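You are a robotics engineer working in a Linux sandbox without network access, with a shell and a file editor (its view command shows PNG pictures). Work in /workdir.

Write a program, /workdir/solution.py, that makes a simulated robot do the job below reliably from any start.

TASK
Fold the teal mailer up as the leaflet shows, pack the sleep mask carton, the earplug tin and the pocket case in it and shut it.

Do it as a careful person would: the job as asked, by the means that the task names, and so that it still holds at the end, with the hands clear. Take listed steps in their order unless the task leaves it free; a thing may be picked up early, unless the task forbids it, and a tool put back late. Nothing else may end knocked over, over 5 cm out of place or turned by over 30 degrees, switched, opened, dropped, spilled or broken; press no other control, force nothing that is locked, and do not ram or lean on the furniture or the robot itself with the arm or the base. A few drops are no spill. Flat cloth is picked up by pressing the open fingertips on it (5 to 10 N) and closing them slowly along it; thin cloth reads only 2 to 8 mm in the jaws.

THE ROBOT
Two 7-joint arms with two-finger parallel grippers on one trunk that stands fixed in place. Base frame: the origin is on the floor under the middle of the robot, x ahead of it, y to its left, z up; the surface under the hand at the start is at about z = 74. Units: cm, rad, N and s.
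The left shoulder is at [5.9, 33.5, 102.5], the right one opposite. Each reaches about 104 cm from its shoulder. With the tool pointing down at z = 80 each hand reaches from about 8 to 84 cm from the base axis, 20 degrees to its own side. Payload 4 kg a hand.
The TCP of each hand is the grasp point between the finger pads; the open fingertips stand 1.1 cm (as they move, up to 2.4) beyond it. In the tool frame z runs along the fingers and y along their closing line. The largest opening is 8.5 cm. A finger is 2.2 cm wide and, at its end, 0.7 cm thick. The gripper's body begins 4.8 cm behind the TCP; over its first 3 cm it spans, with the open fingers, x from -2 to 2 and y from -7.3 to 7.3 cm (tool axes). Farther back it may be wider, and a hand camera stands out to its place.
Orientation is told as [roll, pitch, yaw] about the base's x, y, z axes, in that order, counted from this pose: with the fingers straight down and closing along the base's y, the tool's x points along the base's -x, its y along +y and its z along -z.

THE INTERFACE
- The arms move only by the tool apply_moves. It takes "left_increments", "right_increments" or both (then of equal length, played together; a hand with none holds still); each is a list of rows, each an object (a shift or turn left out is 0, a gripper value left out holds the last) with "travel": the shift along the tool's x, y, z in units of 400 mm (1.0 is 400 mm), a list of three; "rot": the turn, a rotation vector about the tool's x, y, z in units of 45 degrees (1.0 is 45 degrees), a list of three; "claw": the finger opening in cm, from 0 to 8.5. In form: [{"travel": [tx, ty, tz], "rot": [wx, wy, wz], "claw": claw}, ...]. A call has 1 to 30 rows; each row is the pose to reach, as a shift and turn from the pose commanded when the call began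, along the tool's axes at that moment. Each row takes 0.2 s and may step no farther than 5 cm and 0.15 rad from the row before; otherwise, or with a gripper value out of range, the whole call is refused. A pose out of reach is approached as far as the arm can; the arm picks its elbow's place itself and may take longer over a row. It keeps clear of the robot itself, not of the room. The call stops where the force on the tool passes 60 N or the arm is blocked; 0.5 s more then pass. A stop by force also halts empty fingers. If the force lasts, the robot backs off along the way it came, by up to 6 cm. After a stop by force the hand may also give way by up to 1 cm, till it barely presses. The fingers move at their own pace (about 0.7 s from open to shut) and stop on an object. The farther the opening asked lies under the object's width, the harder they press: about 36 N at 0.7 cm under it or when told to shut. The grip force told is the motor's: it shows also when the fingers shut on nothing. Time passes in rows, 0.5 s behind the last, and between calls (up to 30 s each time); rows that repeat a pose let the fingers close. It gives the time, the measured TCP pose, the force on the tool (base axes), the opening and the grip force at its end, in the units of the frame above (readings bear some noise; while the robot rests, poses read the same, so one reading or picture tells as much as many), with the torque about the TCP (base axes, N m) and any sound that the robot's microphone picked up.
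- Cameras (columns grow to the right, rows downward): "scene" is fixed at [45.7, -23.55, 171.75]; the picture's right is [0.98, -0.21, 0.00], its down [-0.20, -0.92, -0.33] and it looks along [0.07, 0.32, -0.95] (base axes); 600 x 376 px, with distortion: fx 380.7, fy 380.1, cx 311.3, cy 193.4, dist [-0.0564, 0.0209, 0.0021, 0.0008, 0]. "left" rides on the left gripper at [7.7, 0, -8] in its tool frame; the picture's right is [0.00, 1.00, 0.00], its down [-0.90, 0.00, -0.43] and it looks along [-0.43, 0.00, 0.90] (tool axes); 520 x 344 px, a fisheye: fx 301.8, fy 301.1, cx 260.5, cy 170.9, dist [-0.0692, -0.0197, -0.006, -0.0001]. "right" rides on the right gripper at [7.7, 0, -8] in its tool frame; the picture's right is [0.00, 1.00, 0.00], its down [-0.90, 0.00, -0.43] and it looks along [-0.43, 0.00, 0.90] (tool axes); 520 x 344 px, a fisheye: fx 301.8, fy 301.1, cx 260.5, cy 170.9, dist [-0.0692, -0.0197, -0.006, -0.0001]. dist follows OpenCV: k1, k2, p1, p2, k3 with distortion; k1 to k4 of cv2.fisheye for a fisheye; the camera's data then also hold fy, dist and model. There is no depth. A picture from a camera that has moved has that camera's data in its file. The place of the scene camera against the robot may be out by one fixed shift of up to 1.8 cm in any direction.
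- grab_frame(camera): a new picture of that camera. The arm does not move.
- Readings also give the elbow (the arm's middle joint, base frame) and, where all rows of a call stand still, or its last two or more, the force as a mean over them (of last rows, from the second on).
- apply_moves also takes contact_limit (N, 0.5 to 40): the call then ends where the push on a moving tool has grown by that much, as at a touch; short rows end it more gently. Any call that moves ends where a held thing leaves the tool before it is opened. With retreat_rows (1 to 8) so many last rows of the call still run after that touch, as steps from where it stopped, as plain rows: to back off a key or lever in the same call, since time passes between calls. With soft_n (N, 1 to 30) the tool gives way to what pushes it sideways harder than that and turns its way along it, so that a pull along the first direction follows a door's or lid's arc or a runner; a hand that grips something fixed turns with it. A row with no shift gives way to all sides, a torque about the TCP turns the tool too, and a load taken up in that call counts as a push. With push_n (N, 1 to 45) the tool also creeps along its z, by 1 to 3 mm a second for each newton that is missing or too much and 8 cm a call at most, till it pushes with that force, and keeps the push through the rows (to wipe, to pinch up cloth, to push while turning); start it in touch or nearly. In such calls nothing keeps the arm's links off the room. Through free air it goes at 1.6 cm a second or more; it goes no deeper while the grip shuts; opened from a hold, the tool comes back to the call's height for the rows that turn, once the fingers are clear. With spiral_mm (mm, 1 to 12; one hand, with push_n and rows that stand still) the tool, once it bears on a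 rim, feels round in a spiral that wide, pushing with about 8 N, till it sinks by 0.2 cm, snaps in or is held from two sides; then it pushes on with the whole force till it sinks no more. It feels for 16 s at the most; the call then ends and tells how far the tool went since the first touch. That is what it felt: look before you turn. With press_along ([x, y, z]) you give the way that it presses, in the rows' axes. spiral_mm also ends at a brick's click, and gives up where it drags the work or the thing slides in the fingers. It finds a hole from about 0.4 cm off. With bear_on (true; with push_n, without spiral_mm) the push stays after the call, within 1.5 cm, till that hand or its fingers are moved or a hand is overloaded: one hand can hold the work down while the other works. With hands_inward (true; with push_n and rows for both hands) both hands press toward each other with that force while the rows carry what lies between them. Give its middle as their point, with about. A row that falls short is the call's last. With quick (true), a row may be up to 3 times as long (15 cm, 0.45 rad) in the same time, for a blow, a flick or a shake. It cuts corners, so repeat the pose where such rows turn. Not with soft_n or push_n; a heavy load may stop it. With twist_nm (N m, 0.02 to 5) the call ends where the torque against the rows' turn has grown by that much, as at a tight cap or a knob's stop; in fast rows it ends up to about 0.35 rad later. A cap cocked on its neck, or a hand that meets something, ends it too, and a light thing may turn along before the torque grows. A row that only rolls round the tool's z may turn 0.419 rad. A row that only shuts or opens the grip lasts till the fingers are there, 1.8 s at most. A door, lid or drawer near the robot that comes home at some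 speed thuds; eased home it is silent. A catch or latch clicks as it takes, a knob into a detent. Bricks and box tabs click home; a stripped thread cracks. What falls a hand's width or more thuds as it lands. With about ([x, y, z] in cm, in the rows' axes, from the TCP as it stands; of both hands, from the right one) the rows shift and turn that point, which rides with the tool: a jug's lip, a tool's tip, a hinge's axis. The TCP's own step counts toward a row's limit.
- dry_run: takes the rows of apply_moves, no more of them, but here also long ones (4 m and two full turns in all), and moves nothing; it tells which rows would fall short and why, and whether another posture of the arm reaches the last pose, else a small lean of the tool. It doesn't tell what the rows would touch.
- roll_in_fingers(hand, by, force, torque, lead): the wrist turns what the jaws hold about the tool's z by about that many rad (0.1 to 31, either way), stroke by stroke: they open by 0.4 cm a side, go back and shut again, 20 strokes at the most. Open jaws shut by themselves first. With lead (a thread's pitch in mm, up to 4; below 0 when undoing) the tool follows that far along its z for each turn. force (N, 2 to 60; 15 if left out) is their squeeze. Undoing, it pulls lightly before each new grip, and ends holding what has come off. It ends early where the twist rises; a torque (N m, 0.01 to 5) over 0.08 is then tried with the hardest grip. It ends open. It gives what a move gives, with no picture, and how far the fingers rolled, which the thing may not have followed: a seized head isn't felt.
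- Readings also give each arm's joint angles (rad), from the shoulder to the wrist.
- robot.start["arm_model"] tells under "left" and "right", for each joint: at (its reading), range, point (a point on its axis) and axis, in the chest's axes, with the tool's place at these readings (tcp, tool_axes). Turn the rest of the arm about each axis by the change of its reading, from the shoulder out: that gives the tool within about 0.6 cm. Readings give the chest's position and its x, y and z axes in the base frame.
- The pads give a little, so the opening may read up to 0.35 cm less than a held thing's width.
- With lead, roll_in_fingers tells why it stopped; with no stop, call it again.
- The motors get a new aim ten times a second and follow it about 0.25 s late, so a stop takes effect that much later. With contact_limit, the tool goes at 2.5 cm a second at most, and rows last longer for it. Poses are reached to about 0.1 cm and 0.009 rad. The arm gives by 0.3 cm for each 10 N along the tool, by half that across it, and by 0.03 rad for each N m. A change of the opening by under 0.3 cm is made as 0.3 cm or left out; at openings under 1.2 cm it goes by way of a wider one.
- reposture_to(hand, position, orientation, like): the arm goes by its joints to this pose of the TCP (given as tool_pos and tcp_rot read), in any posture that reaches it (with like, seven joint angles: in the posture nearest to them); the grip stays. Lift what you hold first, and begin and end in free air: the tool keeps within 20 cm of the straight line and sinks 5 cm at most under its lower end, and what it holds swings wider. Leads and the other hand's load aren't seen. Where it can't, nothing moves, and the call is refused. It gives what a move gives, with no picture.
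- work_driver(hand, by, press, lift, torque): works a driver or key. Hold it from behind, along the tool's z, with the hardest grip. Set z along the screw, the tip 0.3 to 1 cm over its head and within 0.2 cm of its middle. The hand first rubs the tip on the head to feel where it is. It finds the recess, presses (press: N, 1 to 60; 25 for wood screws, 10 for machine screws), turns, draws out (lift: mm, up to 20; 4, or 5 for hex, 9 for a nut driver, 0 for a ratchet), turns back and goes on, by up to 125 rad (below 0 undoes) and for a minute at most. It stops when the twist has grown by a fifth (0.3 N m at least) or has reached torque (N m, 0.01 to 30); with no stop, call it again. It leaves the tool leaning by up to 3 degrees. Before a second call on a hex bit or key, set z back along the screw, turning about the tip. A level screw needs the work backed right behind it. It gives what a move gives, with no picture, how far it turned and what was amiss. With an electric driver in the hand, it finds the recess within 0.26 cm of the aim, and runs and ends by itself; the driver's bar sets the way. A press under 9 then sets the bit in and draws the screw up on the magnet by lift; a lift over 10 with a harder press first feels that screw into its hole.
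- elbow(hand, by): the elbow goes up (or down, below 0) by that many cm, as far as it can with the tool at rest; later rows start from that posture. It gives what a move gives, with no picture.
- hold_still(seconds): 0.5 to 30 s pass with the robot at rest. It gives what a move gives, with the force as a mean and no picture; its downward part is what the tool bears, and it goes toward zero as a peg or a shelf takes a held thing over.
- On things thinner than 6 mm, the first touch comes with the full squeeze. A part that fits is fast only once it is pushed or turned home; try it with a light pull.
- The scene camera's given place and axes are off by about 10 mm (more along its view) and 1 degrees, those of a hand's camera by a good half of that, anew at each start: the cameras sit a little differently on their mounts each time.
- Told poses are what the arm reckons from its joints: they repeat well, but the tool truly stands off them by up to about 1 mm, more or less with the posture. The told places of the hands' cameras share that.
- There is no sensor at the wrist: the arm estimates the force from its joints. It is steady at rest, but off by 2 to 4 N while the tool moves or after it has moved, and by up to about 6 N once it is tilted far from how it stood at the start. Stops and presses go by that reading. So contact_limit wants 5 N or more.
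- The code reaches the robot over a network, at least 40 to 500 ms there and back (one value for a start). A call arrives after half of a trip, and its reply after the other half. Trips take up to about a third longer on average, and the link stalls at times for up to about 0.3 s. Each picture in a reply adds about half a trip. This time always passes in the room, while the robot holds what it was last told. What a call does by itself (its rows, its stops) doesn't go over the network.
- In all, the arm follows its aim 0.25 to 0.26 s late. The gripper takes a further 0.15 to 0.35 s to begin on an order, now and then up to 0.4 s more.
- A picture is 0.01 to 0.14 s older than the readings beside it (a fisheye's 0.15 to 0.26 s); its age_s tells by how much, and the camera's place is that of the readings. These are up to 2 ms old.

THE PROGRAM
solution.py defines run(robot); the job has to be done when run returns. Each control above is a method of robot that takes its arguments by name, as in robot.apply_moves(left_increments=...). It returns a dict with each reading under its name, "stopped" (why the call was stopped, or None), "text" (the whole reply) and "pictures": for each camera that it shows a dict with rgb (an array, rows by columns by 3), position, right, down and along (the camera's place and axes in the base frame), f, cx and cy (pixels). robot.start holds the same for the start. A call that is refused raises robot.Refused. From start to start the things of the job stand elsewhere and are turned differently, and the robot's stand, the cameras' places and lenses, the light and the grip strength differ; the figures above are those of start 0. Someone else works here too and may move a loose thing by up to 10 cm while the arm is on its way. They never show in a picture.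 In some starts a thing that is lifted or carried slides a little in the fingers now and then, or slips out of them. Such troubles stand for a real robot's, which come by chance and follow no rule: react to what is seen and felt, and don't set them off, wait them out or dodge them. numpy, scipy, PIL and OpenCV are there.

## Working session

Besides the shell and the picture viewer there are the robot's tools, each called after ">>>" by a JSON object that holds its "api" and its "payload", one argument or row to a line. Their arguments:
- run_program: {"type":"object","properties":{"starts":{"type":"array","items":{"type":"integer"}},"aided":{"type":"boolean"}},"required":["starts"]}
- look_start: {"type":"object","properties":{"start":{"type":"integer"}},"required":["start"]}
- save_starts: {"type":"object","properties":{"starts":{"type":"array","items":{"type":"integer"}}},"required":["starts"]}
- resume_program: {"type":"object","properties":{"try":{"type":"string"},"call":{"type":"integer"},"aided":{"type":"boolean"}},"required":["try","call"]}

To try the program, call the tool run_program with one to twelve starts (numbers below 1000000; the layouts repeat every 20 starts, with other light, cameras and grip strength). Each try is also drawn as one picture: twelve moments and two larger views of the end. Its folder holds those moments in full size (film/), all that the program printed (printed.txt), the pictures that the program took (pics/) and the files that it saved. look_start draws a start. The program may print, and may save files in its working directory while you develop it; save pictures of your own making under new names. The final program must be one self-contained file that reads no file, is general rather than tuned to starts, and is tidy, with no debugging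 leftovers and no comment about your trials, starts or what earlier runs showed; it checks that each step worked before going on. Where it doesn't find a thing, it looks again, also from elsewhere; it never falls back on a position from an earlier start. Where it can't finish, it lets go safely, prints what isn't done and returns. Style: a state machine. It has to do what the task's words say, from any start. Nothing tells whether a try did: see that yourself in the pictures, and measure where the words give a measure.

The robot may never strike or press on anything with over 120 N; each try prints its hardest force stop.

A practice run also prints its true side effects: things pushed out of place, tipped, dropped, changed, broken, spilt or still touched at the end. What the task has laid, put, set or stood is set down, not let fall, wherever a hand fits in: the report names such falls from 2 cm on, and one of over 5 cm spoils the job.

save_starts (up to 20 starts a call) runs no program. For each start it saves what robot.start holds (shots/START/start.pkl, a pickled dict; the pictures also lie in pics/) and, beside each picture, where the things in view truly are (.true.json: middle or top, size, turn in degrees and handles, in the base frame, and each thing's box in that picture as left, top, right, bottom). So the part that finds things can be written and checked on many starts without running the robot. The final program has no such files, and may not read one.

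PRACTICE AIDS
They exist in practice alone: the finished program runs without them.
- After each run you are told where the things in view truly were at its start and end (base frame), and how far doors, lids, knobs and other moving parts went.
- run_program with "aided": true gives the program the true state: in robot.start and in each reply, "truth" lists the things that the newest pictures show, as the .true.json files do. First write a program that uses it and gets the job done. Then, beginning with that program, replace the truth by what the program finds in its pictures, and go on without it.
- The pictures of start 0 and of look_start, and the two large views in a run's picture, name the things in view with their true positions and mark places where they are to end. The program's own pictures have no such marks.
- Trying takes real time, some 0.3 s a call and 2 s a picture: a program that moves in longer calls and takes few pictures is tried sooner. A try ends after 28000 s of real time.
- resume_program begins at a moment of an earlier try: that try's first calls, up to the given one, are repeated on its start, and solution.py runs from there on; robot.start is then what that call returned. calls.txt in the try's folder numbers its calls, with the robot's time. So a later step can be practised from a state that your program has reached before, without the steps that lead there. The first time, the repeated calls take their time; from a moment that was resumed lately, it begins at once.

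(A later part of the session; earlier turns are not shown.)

```bash
cd /workdir; mkdir -p dev; cat > dev/geo.py <<'EOF'
import numpy as np, cv2, pickle, json
def rays(p, uv):
    uv=np.asarray(uv,float).reshape(-1,1,2)
    K=np.array([[p['f'],0,p['cx']],[0,p.get('fy',p['f']),p['cy']],[0,0,1.]])
    D=np.array(p['dist'],float)
    n=(cv2.fisheye.undistortPoints(uv,K,D) if p['model']=='fisheye' else cv2.undistortPoints(uv,K,D)).reshape(-1,2)
    return n[:,:1]*np.array(p['right'])+n[:,1:]*np.array(p['down'])+np.array(p['along'])
def onplane(p,uv,z):
    d=rays(p,uv); o=np.array(p['position'])
    return o+d*((z-o[2])/d[:,2])[:,None]
def project(p,P):
    P=np.asarray(P,float).reshape(-1,3)-np.array(p['position'])
    c=np.stack([P@np.array(p['right']),P@np.array(p['down']),P@np.array(p['along'])],1)
    k=p['dist']
    if p['model']=='fisheye':
        r=np.hypot(c[:,0],c[:,1])+1e-9; t=np.arctan2(r,c[:,2])
        td=t*(1+k[0]*t**2+k[1]*t**4+k[2]*t**6+k[3]*t**8)
        x=c[:,0]/r*td; y=c[:,1]/r*td
    else:
        a=c[:,0]/c[:,2]; b=c[:,1]/c[:,2]; r2=a*a+b*b
        s=1+k[0]*r2+k[1]*r2**2+k[4]*r2**3
        x=a*s+2*k[2]*a*b+k[3]*(r2+2*a*a); y=b*s+k[2]*(r2+2*b*b)+2*k[3]*a*b
    return np.stack([x*p['f']+p['cx'],y*p.get('fy',p['f'])+p['cy']],1)
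def load(i): return pickle.load(open(f'/workdir/shots/{i}/start.pkl','rb'))
def truth(i,c='scene'): return {x['name']:x for x in json.load(open(f'/workdir/shots/{i}/pics/000_{c}.true.json'))['things']}
def loadpic(path):
    p=json.load(open(path.replace('.png','.json'))); p['rgb']=cv2.imread(path)[:,:,::-1].copy(); return p
EOF
cd dev; python3 -c "
from geo import *
p=load(0)['pictures']['scene']
print(onplane(p,[(367,97),(443,205)],74))
for z in (95,100,105): print(onplane(p,[(428,5),(541,133)],z))
print(onplane(p,[(213,20),(258,376),(590,345),(410,0)],74))
names=set()
for i in range(20):
  for c in ('scene','left','right'):
    names|=set(truth(i,c))
print(names)
T={}
for c in ('scene','left','right'): T.update(truth(6,c))
m=T['teal mailer']; a=np.radians(m['yaw']+90); R=np.array([[np.cos(a),np.sin(a)],[-np.sin(a),np.cos(a)]])
for n,t in T.items():
  if 'pivot' in t: print(n,R@(np.array(t['centre'][:2])-m['centre'][:2]),R@(np.array(t['pivot'][:2])-m['centre'][:2]),[R@(np.array(h[:2])-m['centre'][:2]) for h in t.get('handles',[])],t['shut_open'],t['now'])
"
```

```text
[[75.37105455 36.01445501 74.        ]
 [86.85316456 -1.10067494 74.        ]]
[[ 92.17785752  47.5831456   95.        ]
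 [106.02672461   5.94392528  95.        ]]
[[ 89.14998407  42.94906445 100.        ]
 [102.09664483   4.02249692 100.        ]]
[[ 86.12211061  38.3149833  105.        ]
 [ 98.16656505   2.10106856 105.        ]]
[[ 33.57260456  75.4699054   74.        ]
 [ 30.98856692 -32.38299058  74.        ]
 [111.25446814 -42.93469657  74.        ]
 [ 99.58940757  70.33977521  74.        ]]
{'sleep mask carton', 'teal mailer front wall', 'pocket case', 'teal mailer right back ear', 'teal mailer', 'teal mailer right outer wall', 'leaflet', 'teal mailer tuck flap', 'teal mailer left back ear', 'teal mailer left outer wall', 'teal mailer right front ear', 'order tray', 'teal mailer back wall', 'earplug tin', 'teal mailer left inner wall', 'teal mailer right lid wing', 'teal mailer left front ear', 'teal mailer left wall top', 'teal mailer inside', 'teal mailer right inner wall', 'teal mailer lid', 'teal mailer left lid wing', 'teal mailer right wall top'}
teal mailer left lid wing [17.5333729  9.9010522] [17.27317661  7.61363053] [array([18.59162044, 12.13266869])] [90.0, 0.0] 0.0
teal mailer lid [17.4343466  -0.11644219] [11.91984173 -0.1318072 ] [] [90.0, 0.0] -0.0
teal mailer left back ear [ 8.68295545 10.92091044] [8.90758988 8.39909772] [array([ 8.31671072, 12.85116037])] [90.0, 0.0] 0.0
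teal mailer back wall [ 8.81344188 -0.11507494] [ 5.60728562 -0.09136704] [] [90.0, 0.0] -0.0
teal mailer tuck flap [25.64925004 -0.18966325] [22.84211941 -0.19385793] [array([27.65135379, -0.22941979])] [90.0, 0.0] -0.0
teal mailer left outer wall [ 0.0320508  11.92681738] [0.01531854 8.82041753] [] [90.0, 0.0] -0.0
teal mailer right inner wall [ -0.12132049 -18.93766832] [ -0.10458823 -15.83126847] [array([ -0.18200398, -21.23904128])] [90.0, 0.0] 0.0
teal mailer right lid wing [ 17.33532029 -10.13393657] [17.19649096 -7.81861232] [array([ 18.47868931, -12.4192609 ])] [90.0, 0.0] 0.0
teal mailer left wall top [ 0.07668565 15.43224285] [ 0.0557587  15.13297363] [] [90.0, 0.0] 0.0
```

```bash
cd /workdir; grep -l leaflet shots/*/pics/*.true.json | head -3; python3 - <<'EOF'
import sys; sys.path.insert(0,'dev')
from geo import *
for i in range(20):
    T={}
    for c in ('scene','left','right'): T.update(truth(i,c))
    print(i,T.get('leaflet'),T.get('order tray'))
EOF
cat > dev/lib0.py <<'EOF'
import numpy as np, cv2, json
from scipy.spatial.transform import Rotation as Rot, Slerp
R0=np.diag([-1.,1.,-1.])
def unit(v):
    v=np.asarray(v,float); return v/np.linalg.norm(v)
def frame(z,x):
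    z=unit(z); x=np.asarray(x,float); x=unit(x-z*(x@z)); return np.stack([x,np.cross(z,x),z],1)
def rpy(r): return Rot.from_euler('xyz',r).as_matrix()@R0
def to_rpy(R): return Rot.from_matrix(R@R0).as_euler('xyz')
class Rig:
    def __init__(s,robot):
        s.robot=robot; s.last=robot.start; s.cmd={}
        for h in ('left','right'): s.sync(h)
    def pose(s,h): return np.array(s.last[h+'_tool_pos'],float),rpy(s.last[h+'_tcp_rot'])
    def sync(s,h): s.cmd[h]=s.pose(h)
    def path(s,h,keys,step=4.0,turn=0.13):
        p,R=s.cmd[h]; out=[]
        for k in keys:
            q,Q=k[0],k[1]; c=k[2] if len(k)>2 else None
            q=p if q is None else np.asarray(q,float); Q=R if Q is None else Q
            rv=Rot.from_matrix(R.T@Q).as_rotvec()
            n=max(1,int(np.ceil(max(np.linalg.norm(q-p)/step,np.linalg.norm(rv)/turn)-1e-6)))
            for i in range(1,n+1):
                out.append((p+(q-p)*i/n,R@Rot.from_rotvec(rv*i/n).as_matrix(),c))
            p,R=q,Q
        return out
    def rows(s,h,pts):
        p,R=s.cmd[h]; rows=[]
        for q,Q,c in pts:
            r={'travel':(R.T@(q-p)/40).tolist(),'rot':(Rot.from_matrix(R.T@Q).as_rotvec()/(np.pi/4)).tolist()}
            if c is not None: r['claw']=float(c)
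            rows.append(r)
        return rows
    def play(s,paths,**kw):
        n=max(len(v) for v in paths.values())
        paths={h:v+[v[-1]]*(n-len(v)) for h,v in paths.items()}
        for i in range(0,n,20):
            a={h+'_increments':s.rows(h,v[i:i+20]) for h,v in paths.items()}
            s.last=s.robot.apply_moves(**a,**kw)
            if s.last['stopped']:
                for h in paths: s.sync(h)
                return s.last['stopped']
            for h,v in paths.items(): s.cmd[h]=v[min(i+19,n-1)][:2]
    def go(s,h,p=None,R=None,claw=None,step=4.0,turn=0.13,**kw):
        return s.play({h:s.path(h,[(p,R,claw)],step,turn)},**kw)
    def pic(s,c): 
        r=s.robot.grab_frame(camera=c); s.truth=r.get('truth'); return r['pictures'][c]
EOF
cat dev/lib0.py > solution.py; cat >> solution.py <<'EOF'
def run(robot):
    g=Rig(robot)
    print(robot.start.keys()); print(robot.start['truth'])
    def look(h,target,d,dist,xdir):
        d=unit(d)
        C=frame(d,xdir)
        a=np.arctan2(0.43,0.90)
        R=C@Rot.from_rotvec([0,a,0]).as_matrix()
        p=np.asarray(target)-d*dist-R@np.array([7.7,0,-8])
        print(g.go(h,p,R)); print(g.last['text']); print(list(g.last.keys()),list(g.last['pictures'].keys()))
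        g.pic(h)
    g.go('right',[40,-35,105])
    n=unit([0.95,0.3,0])
    d=unit(n*0.85+np.array([0,0,-0.5]))
    look('left',[87,19,86],d,30,[0,0,1])
    look('left',[85,29,91],d,19,[0,0,1])
    look('left',[91,11,91],d,19,[0,0,1])
    look('left',[87,10,83],d,19,[0,0,1])
    look('left',[82,28,83],d,19,[0,0,1])
    g.go('left',[55,19,100],rpy([0,0,0]))
    look('left',[55,19,74],[0,0,-1],42,-n)
    look('left',[48,17,74],[0,0,-1],22,-n)
    look('left',[45,30,74],[0,0,-1],20,-n)
    look('left',[66,22,74],[0,0,-1],22,-n)
    g.pic('scene')
EOF
```

```text
shots/17/pics/000_left.true.json
shots/17/pics/000_right.true.json
shots/17/pics/000_scene.true.json
0 None None
1 None {'name': 'order tray', 'centre': [37.4, -15.8, 74.5], 'size': [14.0, 24.0, 1.1], 'yaw': -132.0, 'tilt': 0, 'foot_top_z': [74.0, 75.1], 'box': [158, -34, 360, 144]}
2 None None
3 None {'name': 'order tray', 'centre': [60.1, -16.9, 74.5], 'size': [14.0, 24.0, 1.1], 'yaw': 171.0, 'tilt': 0, 'foot_top_z': [74.0, 75.1], 'box': [172, 150, 337, 247]}
4 None {'name': 'order tray', 'centre': [54.2, -22.0, 74.5], 'size': [14.0, 24.0, 1.1], 'yaw': -154.0, 'tilt': 0, 'foot_top_z': [74.0, 75.1], 'box': [137, 38, 348, 202]}
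5 None {'name': 'order tray', 'centre': [57.7, -25.8, 74.5], 'size': [14.0, 24.0, 1.1], 'yaw': -22.0, 'tilt': 0, 'foot_top_z': [74.0, 75.1], 'box': [204, 46, 419, 215]}
6 {'name': 'leaflet', 'centre': [82.3, 28.4, 87.3], 'size': [42.0, 19.3, 26.5], 'yaw': -105.0, 'tilt': 0, 'foot_top_z': [74.0, 100.5], 'box': [295, 222, 522, 435]} {'name': 'order tray', 'centre': [39.3, -5.5, 74.5], 'size': [14.0, 24.0, 1.1], 'yaw': -80.0, 'tilt': 0, 'foot_top_z': [74.0, 75.1], 'box': [154, -53, 325, 155]}
7 None {'name': 'order tray', 'centre': [58.1, -20.4, 74.5], 'size': [14.0, 24.0, 1.1], 'yaw': -7.0, 'tilt': 0, 'foot_top_z': [74.0, 75.1], 'box': [126, 86, 326, 211]}
8 None {'name': 'order tray', 'centre': [48.1, -14.9, 74.5], 'size': [14.0, 24.0, 1.1], 'yaw': 109.0, 'tilt': 0, 'foot_top_z': [74.0, 75.1], 'box': [232, -10, 380, 181]}
9 None {'name': 'order tray', 'centre': [46.9, -13.9, 74.5], 'size': [14.0, 24.0, 1.1], 'yaw': -13.0, 'tilt': 0, 'foot_top_z': [74.0, 75.1], 'box': [198, -2, 430, 160]}
10 None None
11 None {'name': 'order tray', 'centre': [57.0, -17.9, 74.5], 'size': [14.0, 24.0, 1.1], 'yaw': 146.0, 'tilt': 0, 'foot_top_z': [74.0, 75.1], 'box': [268, 21, 462, 224]}
12 None {'name': 'order tray', 'centre': [56.2, -10.5, 74.5], 'size': [14.0, 24.0, 1.1], 'yaw': -96.0, 'tilt': 0, 'foot_top_z': [74.0, 75.1], 'box': [251, 35, 404, 242]}
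13 None {'name': 'order tray', 'centre': [44.9, -12.3, 74.5], 'size': [14.0, 24.0, 1.1], 'yaw': 108.0, 'tilt': 0, 'foot_top_z': [74.0, 75.1], 'box': [116, -69, 318, 144]}
14 None {'name': 'order tray', 'centre': [56.1, -27.8, 74.5], 'size': [14.0, 24.0, 1.1], 'yaw': 62.0, 'tilt': 0, 'foot_top_z': [74.0, 75.1], 'box': [192, 28, 383, 236]}
15 None {'name': 'order tray', 'centre': [58.8, -7.3, 74.5], 'size': [14.0, 24.0, 1.1], 'yaw': -64.0, 'tilt': 0, 'foot_top_z': [74.0, 75.1], 'box': [215, 107, 358, 264]}
16 None {'name': 'order tray', 'centre': [38.9, -17.2, 74.5], 'size': [14.0, 24.0, 1.1], 'yaw': -117.0, 'tilt': 0, 'foot_top_z': [74.0, 75.1], 'box': [260, -47, 442, 151]}
17 {'name': 'leaflet', 'centre': [81.9, 20.6, 87.3], 'size': [42.0, 19.3, 26.5], 'yaw': -88.0, 'tilt': 0, 'foot_top_z': [74.0, 100.5], 'box': [316, 224, 525, 414]} {'name': 'order tray', 'centre': [52.7, -9.9, 74.5], 'size': [14.0, 24.0, 1.1], 'yaw': 104.0, 'tilt': 0, 'foot_top_z': [74.0, 75.1], 'box': [237, 66, 358, 234]}
18 None None
19 None {'name': 'order tray', 'centre': [46.0, -19.8, 74.5], 'size': [14.0, 24.0, 1.1], 'yaw': -112.0, 'tilt': 0, 'foot_top_z': [74.0, 75.1], 'box': [152, 15, 302, 201]}
```

>>> {"api": "run_program", "payload": {
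  "starts": [0],
  "aided": true
}}

```text
start 0: the program ran to its end; ended at 27 s after 23 calls; force stops 0; side effects: pressed on wally- with the arm or base; picture: runs/002_start0/film.png
truly, at the start (base frame, cm): teal mailer middle [48.2, 17.0, 74.1], turned -74.0 degrees; sleep mask carton middle [53.4, -15.0, 75.3], turned 28.0 degrees; teal mailer inside top [48.6, 17.1, 74.3], turned -74.0 degrees; earplug tin middle [56.7, -21.7, 75.3], turned 16.0 degrees; pocket case middle [60.1, -27.8, 75.3], turned 32.0 degrees; teal mailer back wall middle [56.7, 19.4, 74.1], turned to -0.0 degrees (shut 90.0, open 0.0); teal mailer left outer wall middle [45.0, 28.6, 74.1], turned to -0.0 degrees (shut 90.0, open 0.0); teal mailer left back ear middle [53.6, 29.9, 74.1], turned to 0.0 degrees (shut 90.0, open 0.0); teal mailer front wall middle [39.7, 14.7, 74.1], turned to 0.0 degrees (shut 90.0, open 0.0); teal mailer left wall top middle [44.0, 32.0, 74.1], turned to 0.0 degrees (shut 90.0, open 0.0); teal mailer left front ear middle [36.9, 25.3, 74.1], turned to -0.0 degrees (shut 90.0, open 0.0); teal mailer lid middle [65.0, 21.7, 74.1], turned to -0.0 degrees (shut 90.0, open 0.0); teal mailer right back ear middle [59.5, 8.8, 74.1], turned to 0.0 degrees (shut 90.0, open 0.0); teal mailer right outer wall middle [51.4, 5.5, 74.1], turned to -0.0 degrees (shut 90.0, open 0.0); teal mailer left lid wing middle [62.3, 31.4, 74.1], turned to 0.0 degrees (shut 90.0, open 0.0); teal mailer left inner wall middle [43.1, 35.3, 74.1], turned to 0.0 degrees (shut 90.0, open 0.0)
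truly, at the end (base frame, cm): teal mailer middle [48.2, 17.0, 74.1], turned -74.0 degrees; sleep mask carton middle [53.4, -15.0, 75.3], turned 28.0 degrees; teal mailer inside top [48.6, 17.1, 74.3], turned -74.0 degrees; earplug tin middle [56.7, -21.7, 75.3], turned 16.0 degrees; pocket case middle [60.1, -27.8, 75.3], turned 32.0 degrees; teal mailer left front ear middle [36.9, 25.3, 74.1], turned to -0.0 degrees (shut 90.0, open 0.0); teal mailer left outer wall middle [45.0, 28.6, 74.1], turned to -0.0 degrees (shut 90.0, open 0.0); teal mailer left wall top middle [44.0, 32.0, 74.1], turned to 0.0 degrees (shut 90.0, open 0.0); teal mailer front wall middle [39.7, 14.7, 74.1], turned to 0.0 degrees (shut 90.0, open 0.0); teal mailer left inner wall middle [43.1, 35.3, 74.1], turned to 0.0 degrees (shut 90.0, open 0.0); teal mailer left back ear middle [53.6, 29.9, 74.1], turned to 0.0 degrees (shut 90.0, open 0.0); teal mailer back wall middle [56.7, 19.4, 74.1], turned to -0.0 degrees (shut 90.0, open 0.0); teal mailer right front ear middle [42.8, 4.1, 74.1], turned to -0.0 degrees (shut 90.0, open 0.0); teal mailer right outer wall middle [51.4, 5.5, 74.1], turned to -0.0 degrees (shut 90.0, open 0.0); teal mailer left lid wing middle [62.3, 31.4, 74.1], turned to 0.0 degrees (shut 90.0, open 0.0); teal mailer right wall top middle [52.3, 2.1, 74.1], turned to 0.0 degrees (shut 90.0, open 0.0)
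truly, parts that move: teal mailer back wall turns from 90 (shut) to 0 (open) degrees: -0 at the start, -0 to -0 on the way, -0 at the end; teal mailer left outer wall turns from 90 (shut) to 0 (open) degrees: -0 at the start, -0 to -0 on the way, -0 at the end; teal mailer left back ear turns from 90 (shut) to 0 (open) degrees: 0 at the start, 0 to 0 on the way, 0 at the end; teal mailer front wall turns from 90 (shut) to 0 (open) degrees: 0 at the start, 0 to 0 on the way, 0 at the end; teal mailer left wall top turns from 90 (shut) to 0 (open) degrees: 0 at the start, 0 to 0 on the way, 0 at the end; teal mailer left front ear turns from 90 (shut) to 0 (open) degrees: -0 at the start, -0 to -0 on the way, -0 at the end; teal mailer lid turns from 90 (shut) to 0 (open) degrees: -0 at the start, -0 to -0 on the way, -0 at the end; teal mailer right back ear turns from 90 (shut) to 0 (open) degrees: 0 at the start, 0 to 0 on the way, 0 at the end
 -0.0023, 1.0]]
hardest press of base, trunk or arm so far: 117 N
stops so far: 2
stopped in row 2 (left hand): the arm was blocked (upper arm on something outside); the commanded pose is now the measured one
['stopped', 'text', 'clock', 'left_tool_pos', 'left_tcp_rot', 'left_force', 'left_ft_torque', 'left_opening', 'left_gripper_force', 'left_joint angles', 'left_elbow', 'right_tool_pos', 'right_tcp_rot', 'right_force', 'right_ft_torque', 'right_opening', 'right_gripper_force', 'right_joint angles', 'right_elbow', "left joints allow a turn about the tool's z of", 'the left upper arm leant on something, up to 83 N', 'chest position', 'chest axes', 'hardest press of base, trunk or arm so far', 'stops so far', 'stopped in row 2 (left hand)', 'truth', 'pictures'] []
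stopped in row 2 (left hand): the arm was blocked (upper arm on something outside); the commanded pose is now the measured one
clock: 26.5
left_tool_pos: [37.46, 24.85, 99.48]
left_tcp_rot: [-0.937, 0.723, 0.749]
left_force: [-1.6, 1.5, -0.1]
left_ft_torque: [-0.26, -0.21, 0.2]
left_opening: 8.53
left_gripper_force: 0.1
left_joint angles: [-1.51, 1.344, -1.765, 2.269, 0.508, 0.66, 1.623]
left_elbow: [7.19, 73.89, 112.58]
right_tool_pos: [40.0, -35.16, 104.92]
right_tcp_rot: [0.002, -0.002, -0.002]
right_force: [-0.5, -0.5, -0.6]
right_ft_torque: [-0.16, -0.02, -0.19]
right_opening: 8.53
right_gripper_force: 0.1
right_joint angles: [-0.867, 0.176, -0.939, 1.731, 0.147, 1.307, 3.039]
right_elbow: [9.8, -38.81, 143.99]
left joints allow a turn about the tool's z of: [2.443, -6.283]
the left upper arm leant on something, up to 113 N
chest position: [-0.02, -0.15, 102.47]
chest axes: [[1.0, -0.0001, 0.0002], [0.0001, 1.0, 0.0017], [-0.0002, -0.0017, 1.0]]
hardest press of base, trunk or arm so far: 117 N
stops so far: 3
stopped in row 2 (left hand): the arm was blocked (upper arm on something outside); the commanded pose is now the measured one
['stopped', 'text', 'clock', 'left_tool_pos', 'left_tcp_rot', 'left_force', 'left_ft_torque', 'left_opening', 'left_gripper_force', 'left_joint angles', 'left_elbow', 'right_tool_pos', 'right_tcp_rot', 'right_force', 'right_ft_torque', 'right_opening', 'right_gripper_force', 'right_joint angles', 'right_elbow', "left joints allow a turn about the tool's z of", 'the left upper arm leant on something, up to 113 N', 'chest position', 'chest axes', 'hardest press of base, trunk or arm so far', 'stops so far', 'stopped in row 2 (left hand)', 'truth', 'pictures'] []
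```

```bash
cd /workdir; ls runs/002_start0 runs/002_start0/*/; cat runs/002_start0/calls.txt; grep -E "^(left_tool_pos|left_tcp_rot|left_joint|left_elbow|stopped|None)" runs/002_start0/printed.txt | cut -c1-150; head -c 1500 runs/002_start0/printed.txt
```

```text
runs/002_start0:
calls.txt
film
film.png
pics
printed.txt
solution.py

runs/002_start0/film/:
00_0s.png
01_5s.png
02_5s.png
03_10s.png
04_10s.png
05_18s.png
06_18s.png
07_24s.png
08_24s.png
09_27s.png
10_27s.png
11_27s.png

runs/002_start0/pics/:
000_left.json
000_left.png
000_right.json
000_right.png
000_scene.json
000_scene.png
005_left.json
005_left.png
007_left.json
007_left.png
009_left.json
009_left.png
012_left.json
012_left.png
014_left.json
014_left.png
019_left.json
019_left.png
022_left.json
022_left.png
024_left.json
024_left.png
026_left.json
026_left.png
027_scene.json
027_scene.png
1 1.6 s apply_moves
2 5.0 s apply_moves
3 5.9 s apply_moves
4 6.1 s grab_frame
5 7.6 s apply_moves
6 7.8 s grab_frame
7 9.9 s apply_moves
8 10.1 s grab_frame
9 11.0 s apply_moves
10 11.2 s grab_frame
11 13.0 s apply_moves
12 13.2 s grab_frame
13 18.0 s apply_moves
14 19.1 s apply_moves
15 20.8 s apply_moves
16 20.9 s grab_frame
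17 24.0 s apply_moves
18 24.2 s grab_frame
19 25.2 s apply_moves
20 25.4 s grab_frame
21 26.5 s apply_moves
22 26.7 s grab_frame
23 26.9 s grab_frame
None
left_tool_pos: [59.78, 16.92, 96.6]
left_tcp_rot: [0.805, 0.576, -0.92]
left_joint angles: [0.274, 1.098, -1.08, 1.255, 1.567, 2.049, 3.065]
left_elbow: [41.99, 23.81, 122.19]
None
left_tool_pos: [55.2, 23.86, 84.39]
left_tcp_rot: [0.806, 0.574, -0.92]
left_joint angles: [0.241, 1.079, -0.782, 1.649, 1.426, 1.705, 2.716]
left_elbow: [41.99, 24.89, 122.7]
None
left_tool_pos: [64.35, 25.37, 91.29]
left_tcp_rot: [0.803, 0.565, -0.913]
left_joint angles: [0.105, 1.121, -0.991, 1.36, 1.616, 1.862, 3.061]
left_elbow: [43.49, 29.89, 121.29]
None
left_tool_pos: [64.49, 24.91, 91.13]
left_tcp_rot: [0.803, 0.567, -0.913]
left_joint angles: [0.117, 1.127, -0.984, 1.342, 1.616, 1.862, 3.067]
left_elbow: [43.59, 29.41, 121.0]
None
left_tool_pos: [49.98, 23.13, 79.43]
left_tcp_rot: [0.806, 0.567, -0.913]
left_joint angles: [0.291, 1.168, -0.791, 1.761, 1.421, 1.707, 2.494]
left_elbow: [43.09, 22.62, 119.4]
None
left_tool_pos: [35.7, 23.61, 100.16]
left_tcp_rot: [-0.956, 0.75, 0.719]
left_joint angles: [-1.52, 1.349, -1.782, 2.309, 0.478, 0.641, 1.614]
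left_elbow: [6.79, 73.91, 112.31]
stopped in row 2 (left hand): the arm was blocked (upper arm on something outside); the commanded pose is now the measured one
left_tool_pos: [35.94, 23.27, 100.28]
left_tcp_rot: [-0.981, 0.742, 0.719]
left_joint angles: [-1.52, 1.349, -1.78, 2.33, 0.497, 0.599, 1.602]
left_elbow: [6.79, 73.91, 112.31]
stopped in row 2 (left hand): the arm was blocked (upper arm on something outside); the commanded pose is now the measured one
stopped in row 2 (left hand): the arm was blocked (upper arm on something outside); the commanded pose is now the measured one
left_tool_pos: [36.38, 24.0, 99.84]
left_tcp_rot: [-0.958, 0.731, 0.73]
left_joint angles: [-1.52, 1.349, -1.775, 2.306, 0.501, 0.634, 1.616]
left_elbow: [6.82, 73.89, 112.38]
stopped in row 2 (left hand): the arm was blocked (upper arm on something outside); the commanded pose is now the measured one
stopped in row 2 (left hand): the arm was blocked (upper arm on something outside); the commanded pose is now the measured one
left_tool_pos: [37.46, 24.85, 99.48]
left_tcp_rot: [-0.937, 0.723, 0.749]
left_joint angles: [-1.51, 1.344, -1.765, 2.269, 0.508, 0.66, 1.623]
left_elbow: [7.19, 73.89, 112.58]
stopped in row 2 (left hand): the arm was blocked (upper arm on something outside); the commanded pose is now the measured one
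dict_keys(['stopped', 'text', 'clock', 'left_tool_pos', 'left_tcp_rot', 'left_force', 'left_ft_torque', 'left_opening', 'left_gripper_force', 'left_joint angles', 'left_elbow', 'right_tool_pos', 'right_tcp_rot', 'right_force', 'right_ft_torque', 'right_opening', 'right_gripper_force', 'right_joint angles', 'right_elbow', 'chest position', 'chest axes', 'truth', 'pictures', 'arm_model'])
[{'name': 'teal mailer', 'centre': [48.2, 17.0, 74.1], 'size': [17.6, 11.3, 0.3], 'yaw': -74.0, 'tilt': 0, 'foot_top_z': [74.0, 74.3]}, {'name': 'sleep mask carton', 'centre': [53.4, -15.0, 75.3], 'size': [9.5, 4.8, 1.8], 'yaw': 28.0, 'tilt': 0, 'foot_top_z': [74.4, 76.2]}, {'name': 'teal mailer inside', 'top': [48.6, 17.1, 74.3], 'size': [13.2, 8.6], 'yaw': -74.0}, {'name': 'earplug tin', 'centre': [56.7, -21.7, 75.3], 'size': [5.3, 5.3, 1.8], 'yaw': 16.0, 'tilt': 0, 'foot_top_z': [74.4, 76.2]}, {'name': 'pocket case', 'centre': [60.1, -27.8, 75.3], 'size': [3.5, 3.5, 1.8], 'yaw': 32.0, 'tilt': 0, 'foot_top_z': [74.4, 76.2]}, {'name': 'teal mailer back wall', 'centre': [56.7, 19.4, 74.1], 'moves': 'turns', 'axis': [0.27, -0.96, 0.0], 'pivot': [53.6, 18.5, 74.1], 'now': -0.0, 'shut_open': [90.0, 0.0]}, {'name': 'teal mailer left outer wall', 'centre': [45.0, 28.6, 74.1], 'moves': 'turns', 'axis': [0.96, 0.27, 0.0], 'pivot': [45.8, 25.5, 74.1], 'now': -0.0, 'shut_open': [90.0, 0.0]}, {'name': 'teal mailer left back ear', 'centre': [53.6, 29.9, 74.1], 'handles': [[52.7, 31.7, 74.1]], 'moves': 't
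```

View /workdir/runs/002_start0/film.png

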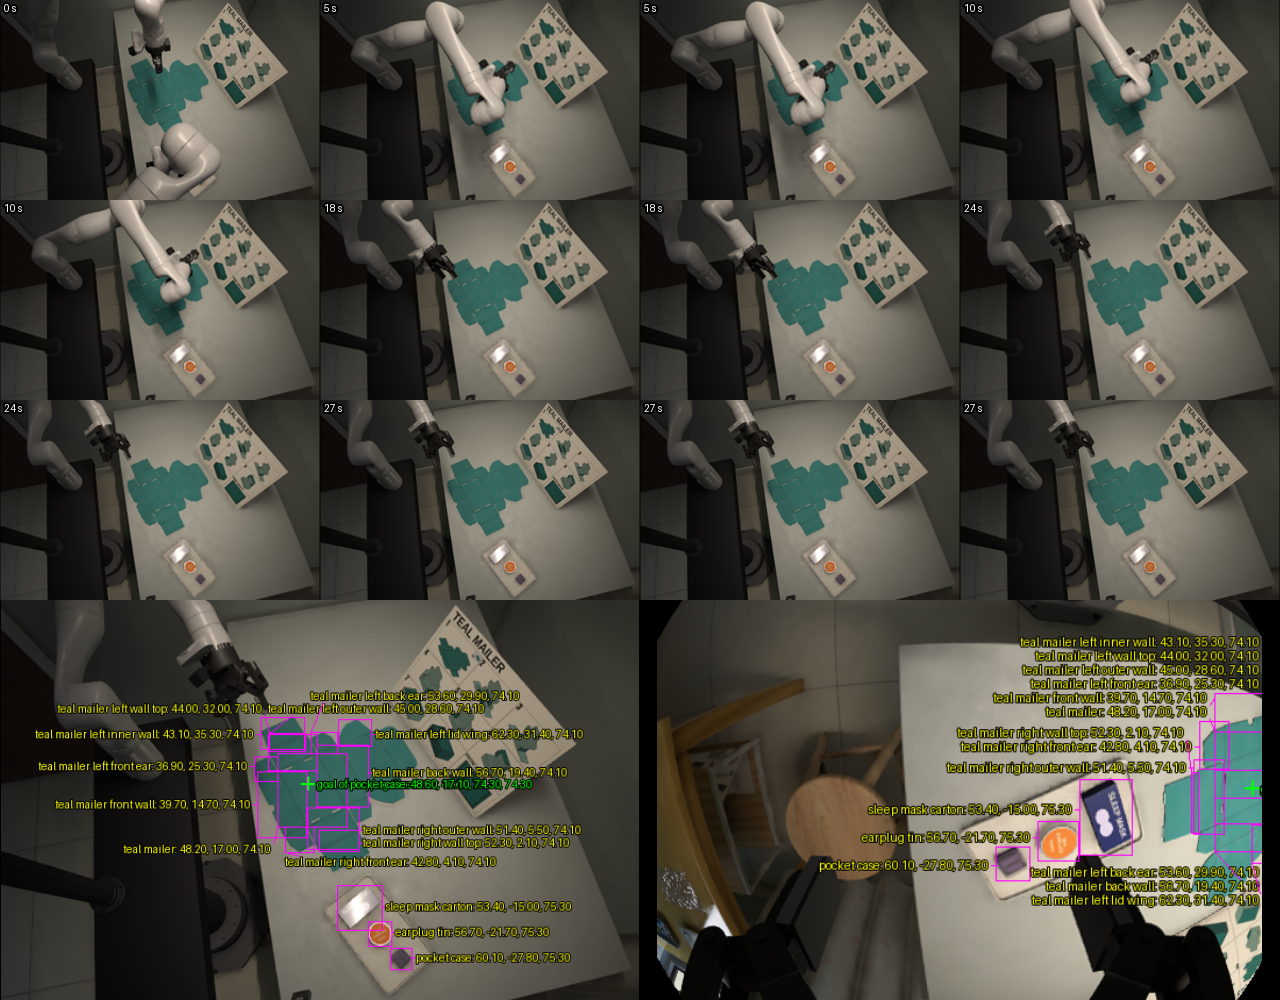

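```bash
cd /workdir; cat dev/lib0.py > solution.py; cat >> solution.py <<'EOF'
def run(robot):
    g=Rig(robot)
    def look(h,target,d,dist,xdir):
        d=unit(d)
        C=frame(d,xdir)
        a=np.arctan2(0.43,0.90)
        R=C@Rot.from_rotvec([0,a,0]).as_matrix()
        p=np.asarray(target)-d*dist-R@np.array([7.7,0,-8])
        print(p,to_rpy(R),g.go(h,p,R),g.last[h+'_tool_pos'],g.last[h+'_elbow'],g.last[h+'_joint angles'])
        g.pic(h)
    g.go('right',[40,-30,105])
    n=unit([0.95,0.3,0])
    d=unit(n*0.85+np.array([0,0,-0.5]))
    g.go('left',[52,19,100],rpy([0,0,0.3]))
    look('left',[87,19,87],d,32,-n)
    look('left',[85,29,92],d,21,-n)
    look('left',[91,11,92],d,21,-n)
    look('left',[87,10,83],d,21,-n)
    look('left',[82,28,83],d,21,-n)
    print(g.last['text'])
    g.go('left',[55,19,100],rpy([0,0,0.3]))
    look('left',[55,19,74],[0.2,0.06,-1],40,-n)
    look('left',[48,17,74],[0.2,0.06,-1],22,-n)
    look('left',[45,30,74],[0.2,0.06,-1],20,-n)
    look('left',[66,22,74],[0.2,0.06,-1],22,-n)
EOF
```

```text
(no output)
```

>>> {"api": "run_program", "payload": {
  "starts": [0]
}}

```text
start 0: the program ran to its end; ended at 23 s after 21 calls; force stops 0; side effects: none; picture: runs/003_start0/film.png
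truly, at the start (base frame, cm): teal mailer middle [48.2, 17.0, 74.1], turned -74.0 degrees; sleep mask carton middle [53.4, -15.0, 75.3], turned 28.0 degrees; teal mailer inside top [48.6, 17.1, 74.3], turned -74.0 degrees; earplug tin middle [56.7, -21.7, 75.3], turned 16.0 degrees; pocket case middle [60.1, -27.8, 75.3], turned 32.0 degrees; teal mailer back wall middle [56.7, 19.4, 74.1], turned to -0.0 degrees (shut 90.0, open 0.0); teal mailer left outer wall middle [45.0, 28.6, 74.1], turned to -0.0 degrees (shut 90.0, open 0.0); teal mailer left back ear middle [53.6, 29.9, 74.1], turned to 0.0 degrees (shut 90.0, open 0.0); teal mailer front wall middle [39.7, 14.7, 74.1], turned to 0.0 degrees (shut 90.0, open 0.0); teal mailer left wall top middle [44.0, 32.0, 74.1], turned to 0.0 degrees (shut 90.0, open 0.0); teal mailer left front ear middle [36.9, 25.3, 74.1], turned to -0.0 degrees (shut 90.0, open 0.0); teal mailer lid middle [65.0, 21.7, 74.1], turned to -0.0 degrees (shut 90.0, open 0.0); teal mailer right back ear middle [59.5, 8.8, 74.1], turned to 0.0 degrees (shut 90.0, open 0.0); teal mailer right outer wall middle [51.4, 5.5, 74.1], turned to -0.0 degrees (shut 90.0, open 0.0); teal mailer left lid wing middle [62.3, 31.4, 74.1], turned to 0.0 degrees (shut 90.0, open 0.0); teal mailer left inner wall middle [43.1, 35.3, 74.1], turned to 0.0 degrees (shut 90.0, open 0.0)
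truly, at the end (base frame, cm): teal mailer middle [48.2, 17.0, 74.1], turned -74.0 degrees; sleep mask carton middle [53.4, -15.0, 75.3], turned 28.0 degrees; teal mailer inside top [48.6, 17.1, 74.3], turned -74.0 degrees; earplug tin middle [56.7, -21.7, 75.3], turned 16.0 degrees; pocket case middle [60.1, -27.8, 75.3], turned 32.0 degrees; teal mailer lid middle [65.0, 21.7, 74.1], turned to -0.0 degrees (shut 90.0, open 0.0); teal mailer tuck flap middle [72.9, 23.9, 74.1], turned to -0.0 degrees (shut 90.0, open 0.0); teal mailer left lid wing middle [62.3, 31.4, 74.1], turned to 0.0 degrees (shut 90.0, open 0.0); teal mailer right lid wing middle [67.7, 12.1, 74.1], turned to 0.0 degrees (shut 90.0, open 0.0); teal mailer back wall middle [56.7, 19.4, 74.1], turned to -0.0 degrees (shut 90.0, open 0.0); teal mailer left back ear middle [53.6, 29.9, 74.1], turned to 0.0 degrees (shut 90.0, open 0.0); teal mailer right back ear middle [59.5, 8.8, 74.1], turned to 0.0 degrees (shut 90.0, open 0.0); leaflet middle [90.0, 23.5, 87.3], turned -72.0 degrees; teal mailer left outer wall middle [45.0, 28.6, 74.1], turned to -0.0 degrees (shut 90.0, open 0.0); teal mailer right outer wall middle [51.4, 5.5, 74.1], turned to -0.0 degrees (shut 90.0, open 0.0); teal mailer left wall top middle [44.0, 32.0, 74.1], turned to 0.0 degrees (shut 90.0, open 0.0)
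truly, parts that move: teal mailer back wall turns from 90 (shut) to 0 (open) degrees: -0 at the start, -0 to -0 on the way, -0 at the end; teal mailer left outer wall turns from 90 (shut) to 0 (open) degrees: -0 at the start, -0 to -0 on the way, -0 at the end; teal mailer left back ear turns from 90 (shut) to 0 (open) degrees: 0 at the start, 0 to 0 on the way, 0 at the end; teal mailer front wall turns from 90 (shut) to 0 (open) degrees: 0 at the start, 0 to 0 on the way, 0 at the end; teal mailer left wall top turns from 90 (shut) to 0 (open) degrees: 0 at the start, 0 to 0 on the way, 0 at the end; teal mailer left front ear turns from 90 (shut) to 0 (open) degrees: -0 at the start, -0 to -0 on the way, -0 at the end; teal mailer lid turns from 90 (shut) to 0 (open) degrees: -0 at the start, -0 to -0 on the way, -0 at the end; teal mailer right back ear turns from 90 (shut) to 0 (open) degrees: 0 at the start, 0 to 0 on the way, 0 at the end
[ 71.05144117  13.963613   100.89756427] [ 0.         -0.59335995  0.30587887] None [71.05, 14.02, 100.87] [30.89, 27.09, 135.89] [0.255, 0.658, -0.38, 1.262, 0.813, 0.974, 1.941]
[ 78.09262196  26.81872272 100.32034288] [ 0.         -0.59335995  0.30587887] None [78.07, 26.83, 100.25] [33.68, 33.9, 134.09] [-0.01, 0.726, -0.419, 1.168, 0.759, 0.883, 2.22]
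[ 84.09262196   8.81872272 100.32034288] [ 0.         -0.59335995  0.30587887] None [84.09, 8.9, 100.21] [40.9, 19.6, 121.92] [0.384, 1.098, -0.367, 0.37, 0.764, 1.293, 2.283]
[80.09262196  7.81872272 91.32034288] [ 0.         -0.59335995  0.30587887] None [80.1, 7.81, 91.31] [39.21, 20.61, 125.21] [0.372, 1.005, -0.305, 0.867, 0.824, 0.991, 1.983]
[75.09262196 25.81872272 91.32034288] [ 0.         -0.59335995  0.30587887] None [75.09, 25.75, 91.22] [34.3, 31.7, 133.6] [0.066, 0.744, -0.286, 1.421, 0.88, 0.641, 1.972]
clock: 13.0
left_tool_pos: [75.09, 25.75, 91.22]
left_tcp_rot: [-0.004, -0.592, 0.309]
left_force: [-1.0, 3.0, 0.6]
left_ft_torque: [-0.27, -0.11, -0.22]
left_opening: 8.53
left_gripper_force: 0.1
left_joint angles: [0.066, 0.744, -0.286, 1.421, 0.88, 0.641, 1.972]
left_elbow: [34.3, 31.7, 133.6]
right_tool_pos: [40.01, -29.96, 104.99]
right_tcp_rot: [0.0, 0.0, -0.002]
right_force: [-1.2, 0.0, -0.6]
right_ft_torque: [-0.09, 0.09, -0.26]
right_opening: 8.53
right_gripper_force: 0.1
right_joint angles: [-0.733, 0.183, -0.958, 1.73, 0.154, 1.309, 2.882]
right_elbow: [10.79, -38.39, 143.91]
left joints allow a turn about the tool's z of: [1.222, -6.283]
chest position: [-0.0, 0.0, 102.49]
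chest axes: [[1.0, 0.0, 0.0], [0.0, 1.0, 0.0], [0.0, 0.0, 1.0]]
[ 52.49743038  18.30304702 103.55518434] [-0.00310007  0.23988444  0.30514232] None [52.54, 18.28, 103.57] [31.91, 35.79, 135.5] [-0.084, 0.677, -0.656, 1.077, 0.22, 1.665, 2.349]
[49.02142686 17.36024596 85.93520195] [-0.00310007  0.23988444  0.30514232] None [48.92, 17.38, 85.91] [35.18, 36.6, 132.58] [-0.099, 0.784, -0.621, 1.52, 0.29, 1.148, 2.279]
[46.41298202 30.47771251 83.97742613] [-0.00310007  0.23988444  0.30514232] None [46.38, 30.51, 83.96] [31.7, 44.3, 133.78] [-0.391, 0.738, -0.623, 1.702, 0.34, 1.056, 2.489]
[67.02142686 22.36024596 85.93520195] [-0.00310007  0.23988444  0.30514232] None [66.99, 22.35, 85.89] [44.3, 34.39, 119.81] [-0.021, 1.155, -0.557, 0.632, 0.37, 1.634, 2.543]
```

```bash
cd /workdir; cat > dev/mont.py <<'EOF'
import sys,cv2,numpy as np,os
# mont.py out cols scale files...
out,cols,sc=sys.argv[1],int(sys.argv[2]),float(sys.argv[3])
ims=[]
for f in sys.argv[4:]:
    im=cv2.imread(f); im=cv2.resize(im,None,fx=sc,fy=sc,interpolation=cv2.INTER_CUBIC if sc>1 else cv2.INTER_AREA)
    g=np.percentile(im,97); im=np.clip((im/ max(g,60))**0.8*235,0,255).astype(np.uint8)
    cv2.putText(im,os.path.basename(f)[:-4],(4,14),0,0.5,(0,255,255),1); ims.append(im)
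H=max(i.shape[0] for i in ims); W=max(i.shape[1] for i in ims)
ims=[cv2.copyMakeBorder(i,0,H-i.shape[0],0,W-i.shape[1],0) for i in ims]
while len(ims)%cols: ims.append(np.zeros_like(ims[0]))
cv2.imwrite(out,np.vstack([np.hstack(ims[i:i+cols]) for i in range(0,len(ims),cols)]))
EOF
ls runs/003_start0/pics/*left.png; cd runs/003_start0/pics; L=($(ls *left.png)); python3 ../../../dev/mont.py /workdir/tmp/a.png 2 1.7 ${L[2]} ${L[3]} ${L[5]} ${L[4]};  python3 ../../../dev/mont.py /workdir/tmp/b.png 2 1.5 ${L[6]} ${L[7]} ${L[8]} ${L[9]}
```

```text
runs/003_start0/pics/000_left.png
runs/003_start0/pics/004_left.png
runs/003_start0/pics/007_left.png
runs/003_start0/pics/009_left.png
runs/003_start0/pics/011_left.png
runs/003_start0/pics/014_left.png
runs/003_start0/pics/017_left.png
runs/003_start0/pics/020_left.png
runs/003_start0/pics/022_left.png
runs/003_start0/pics/024_left.png
```

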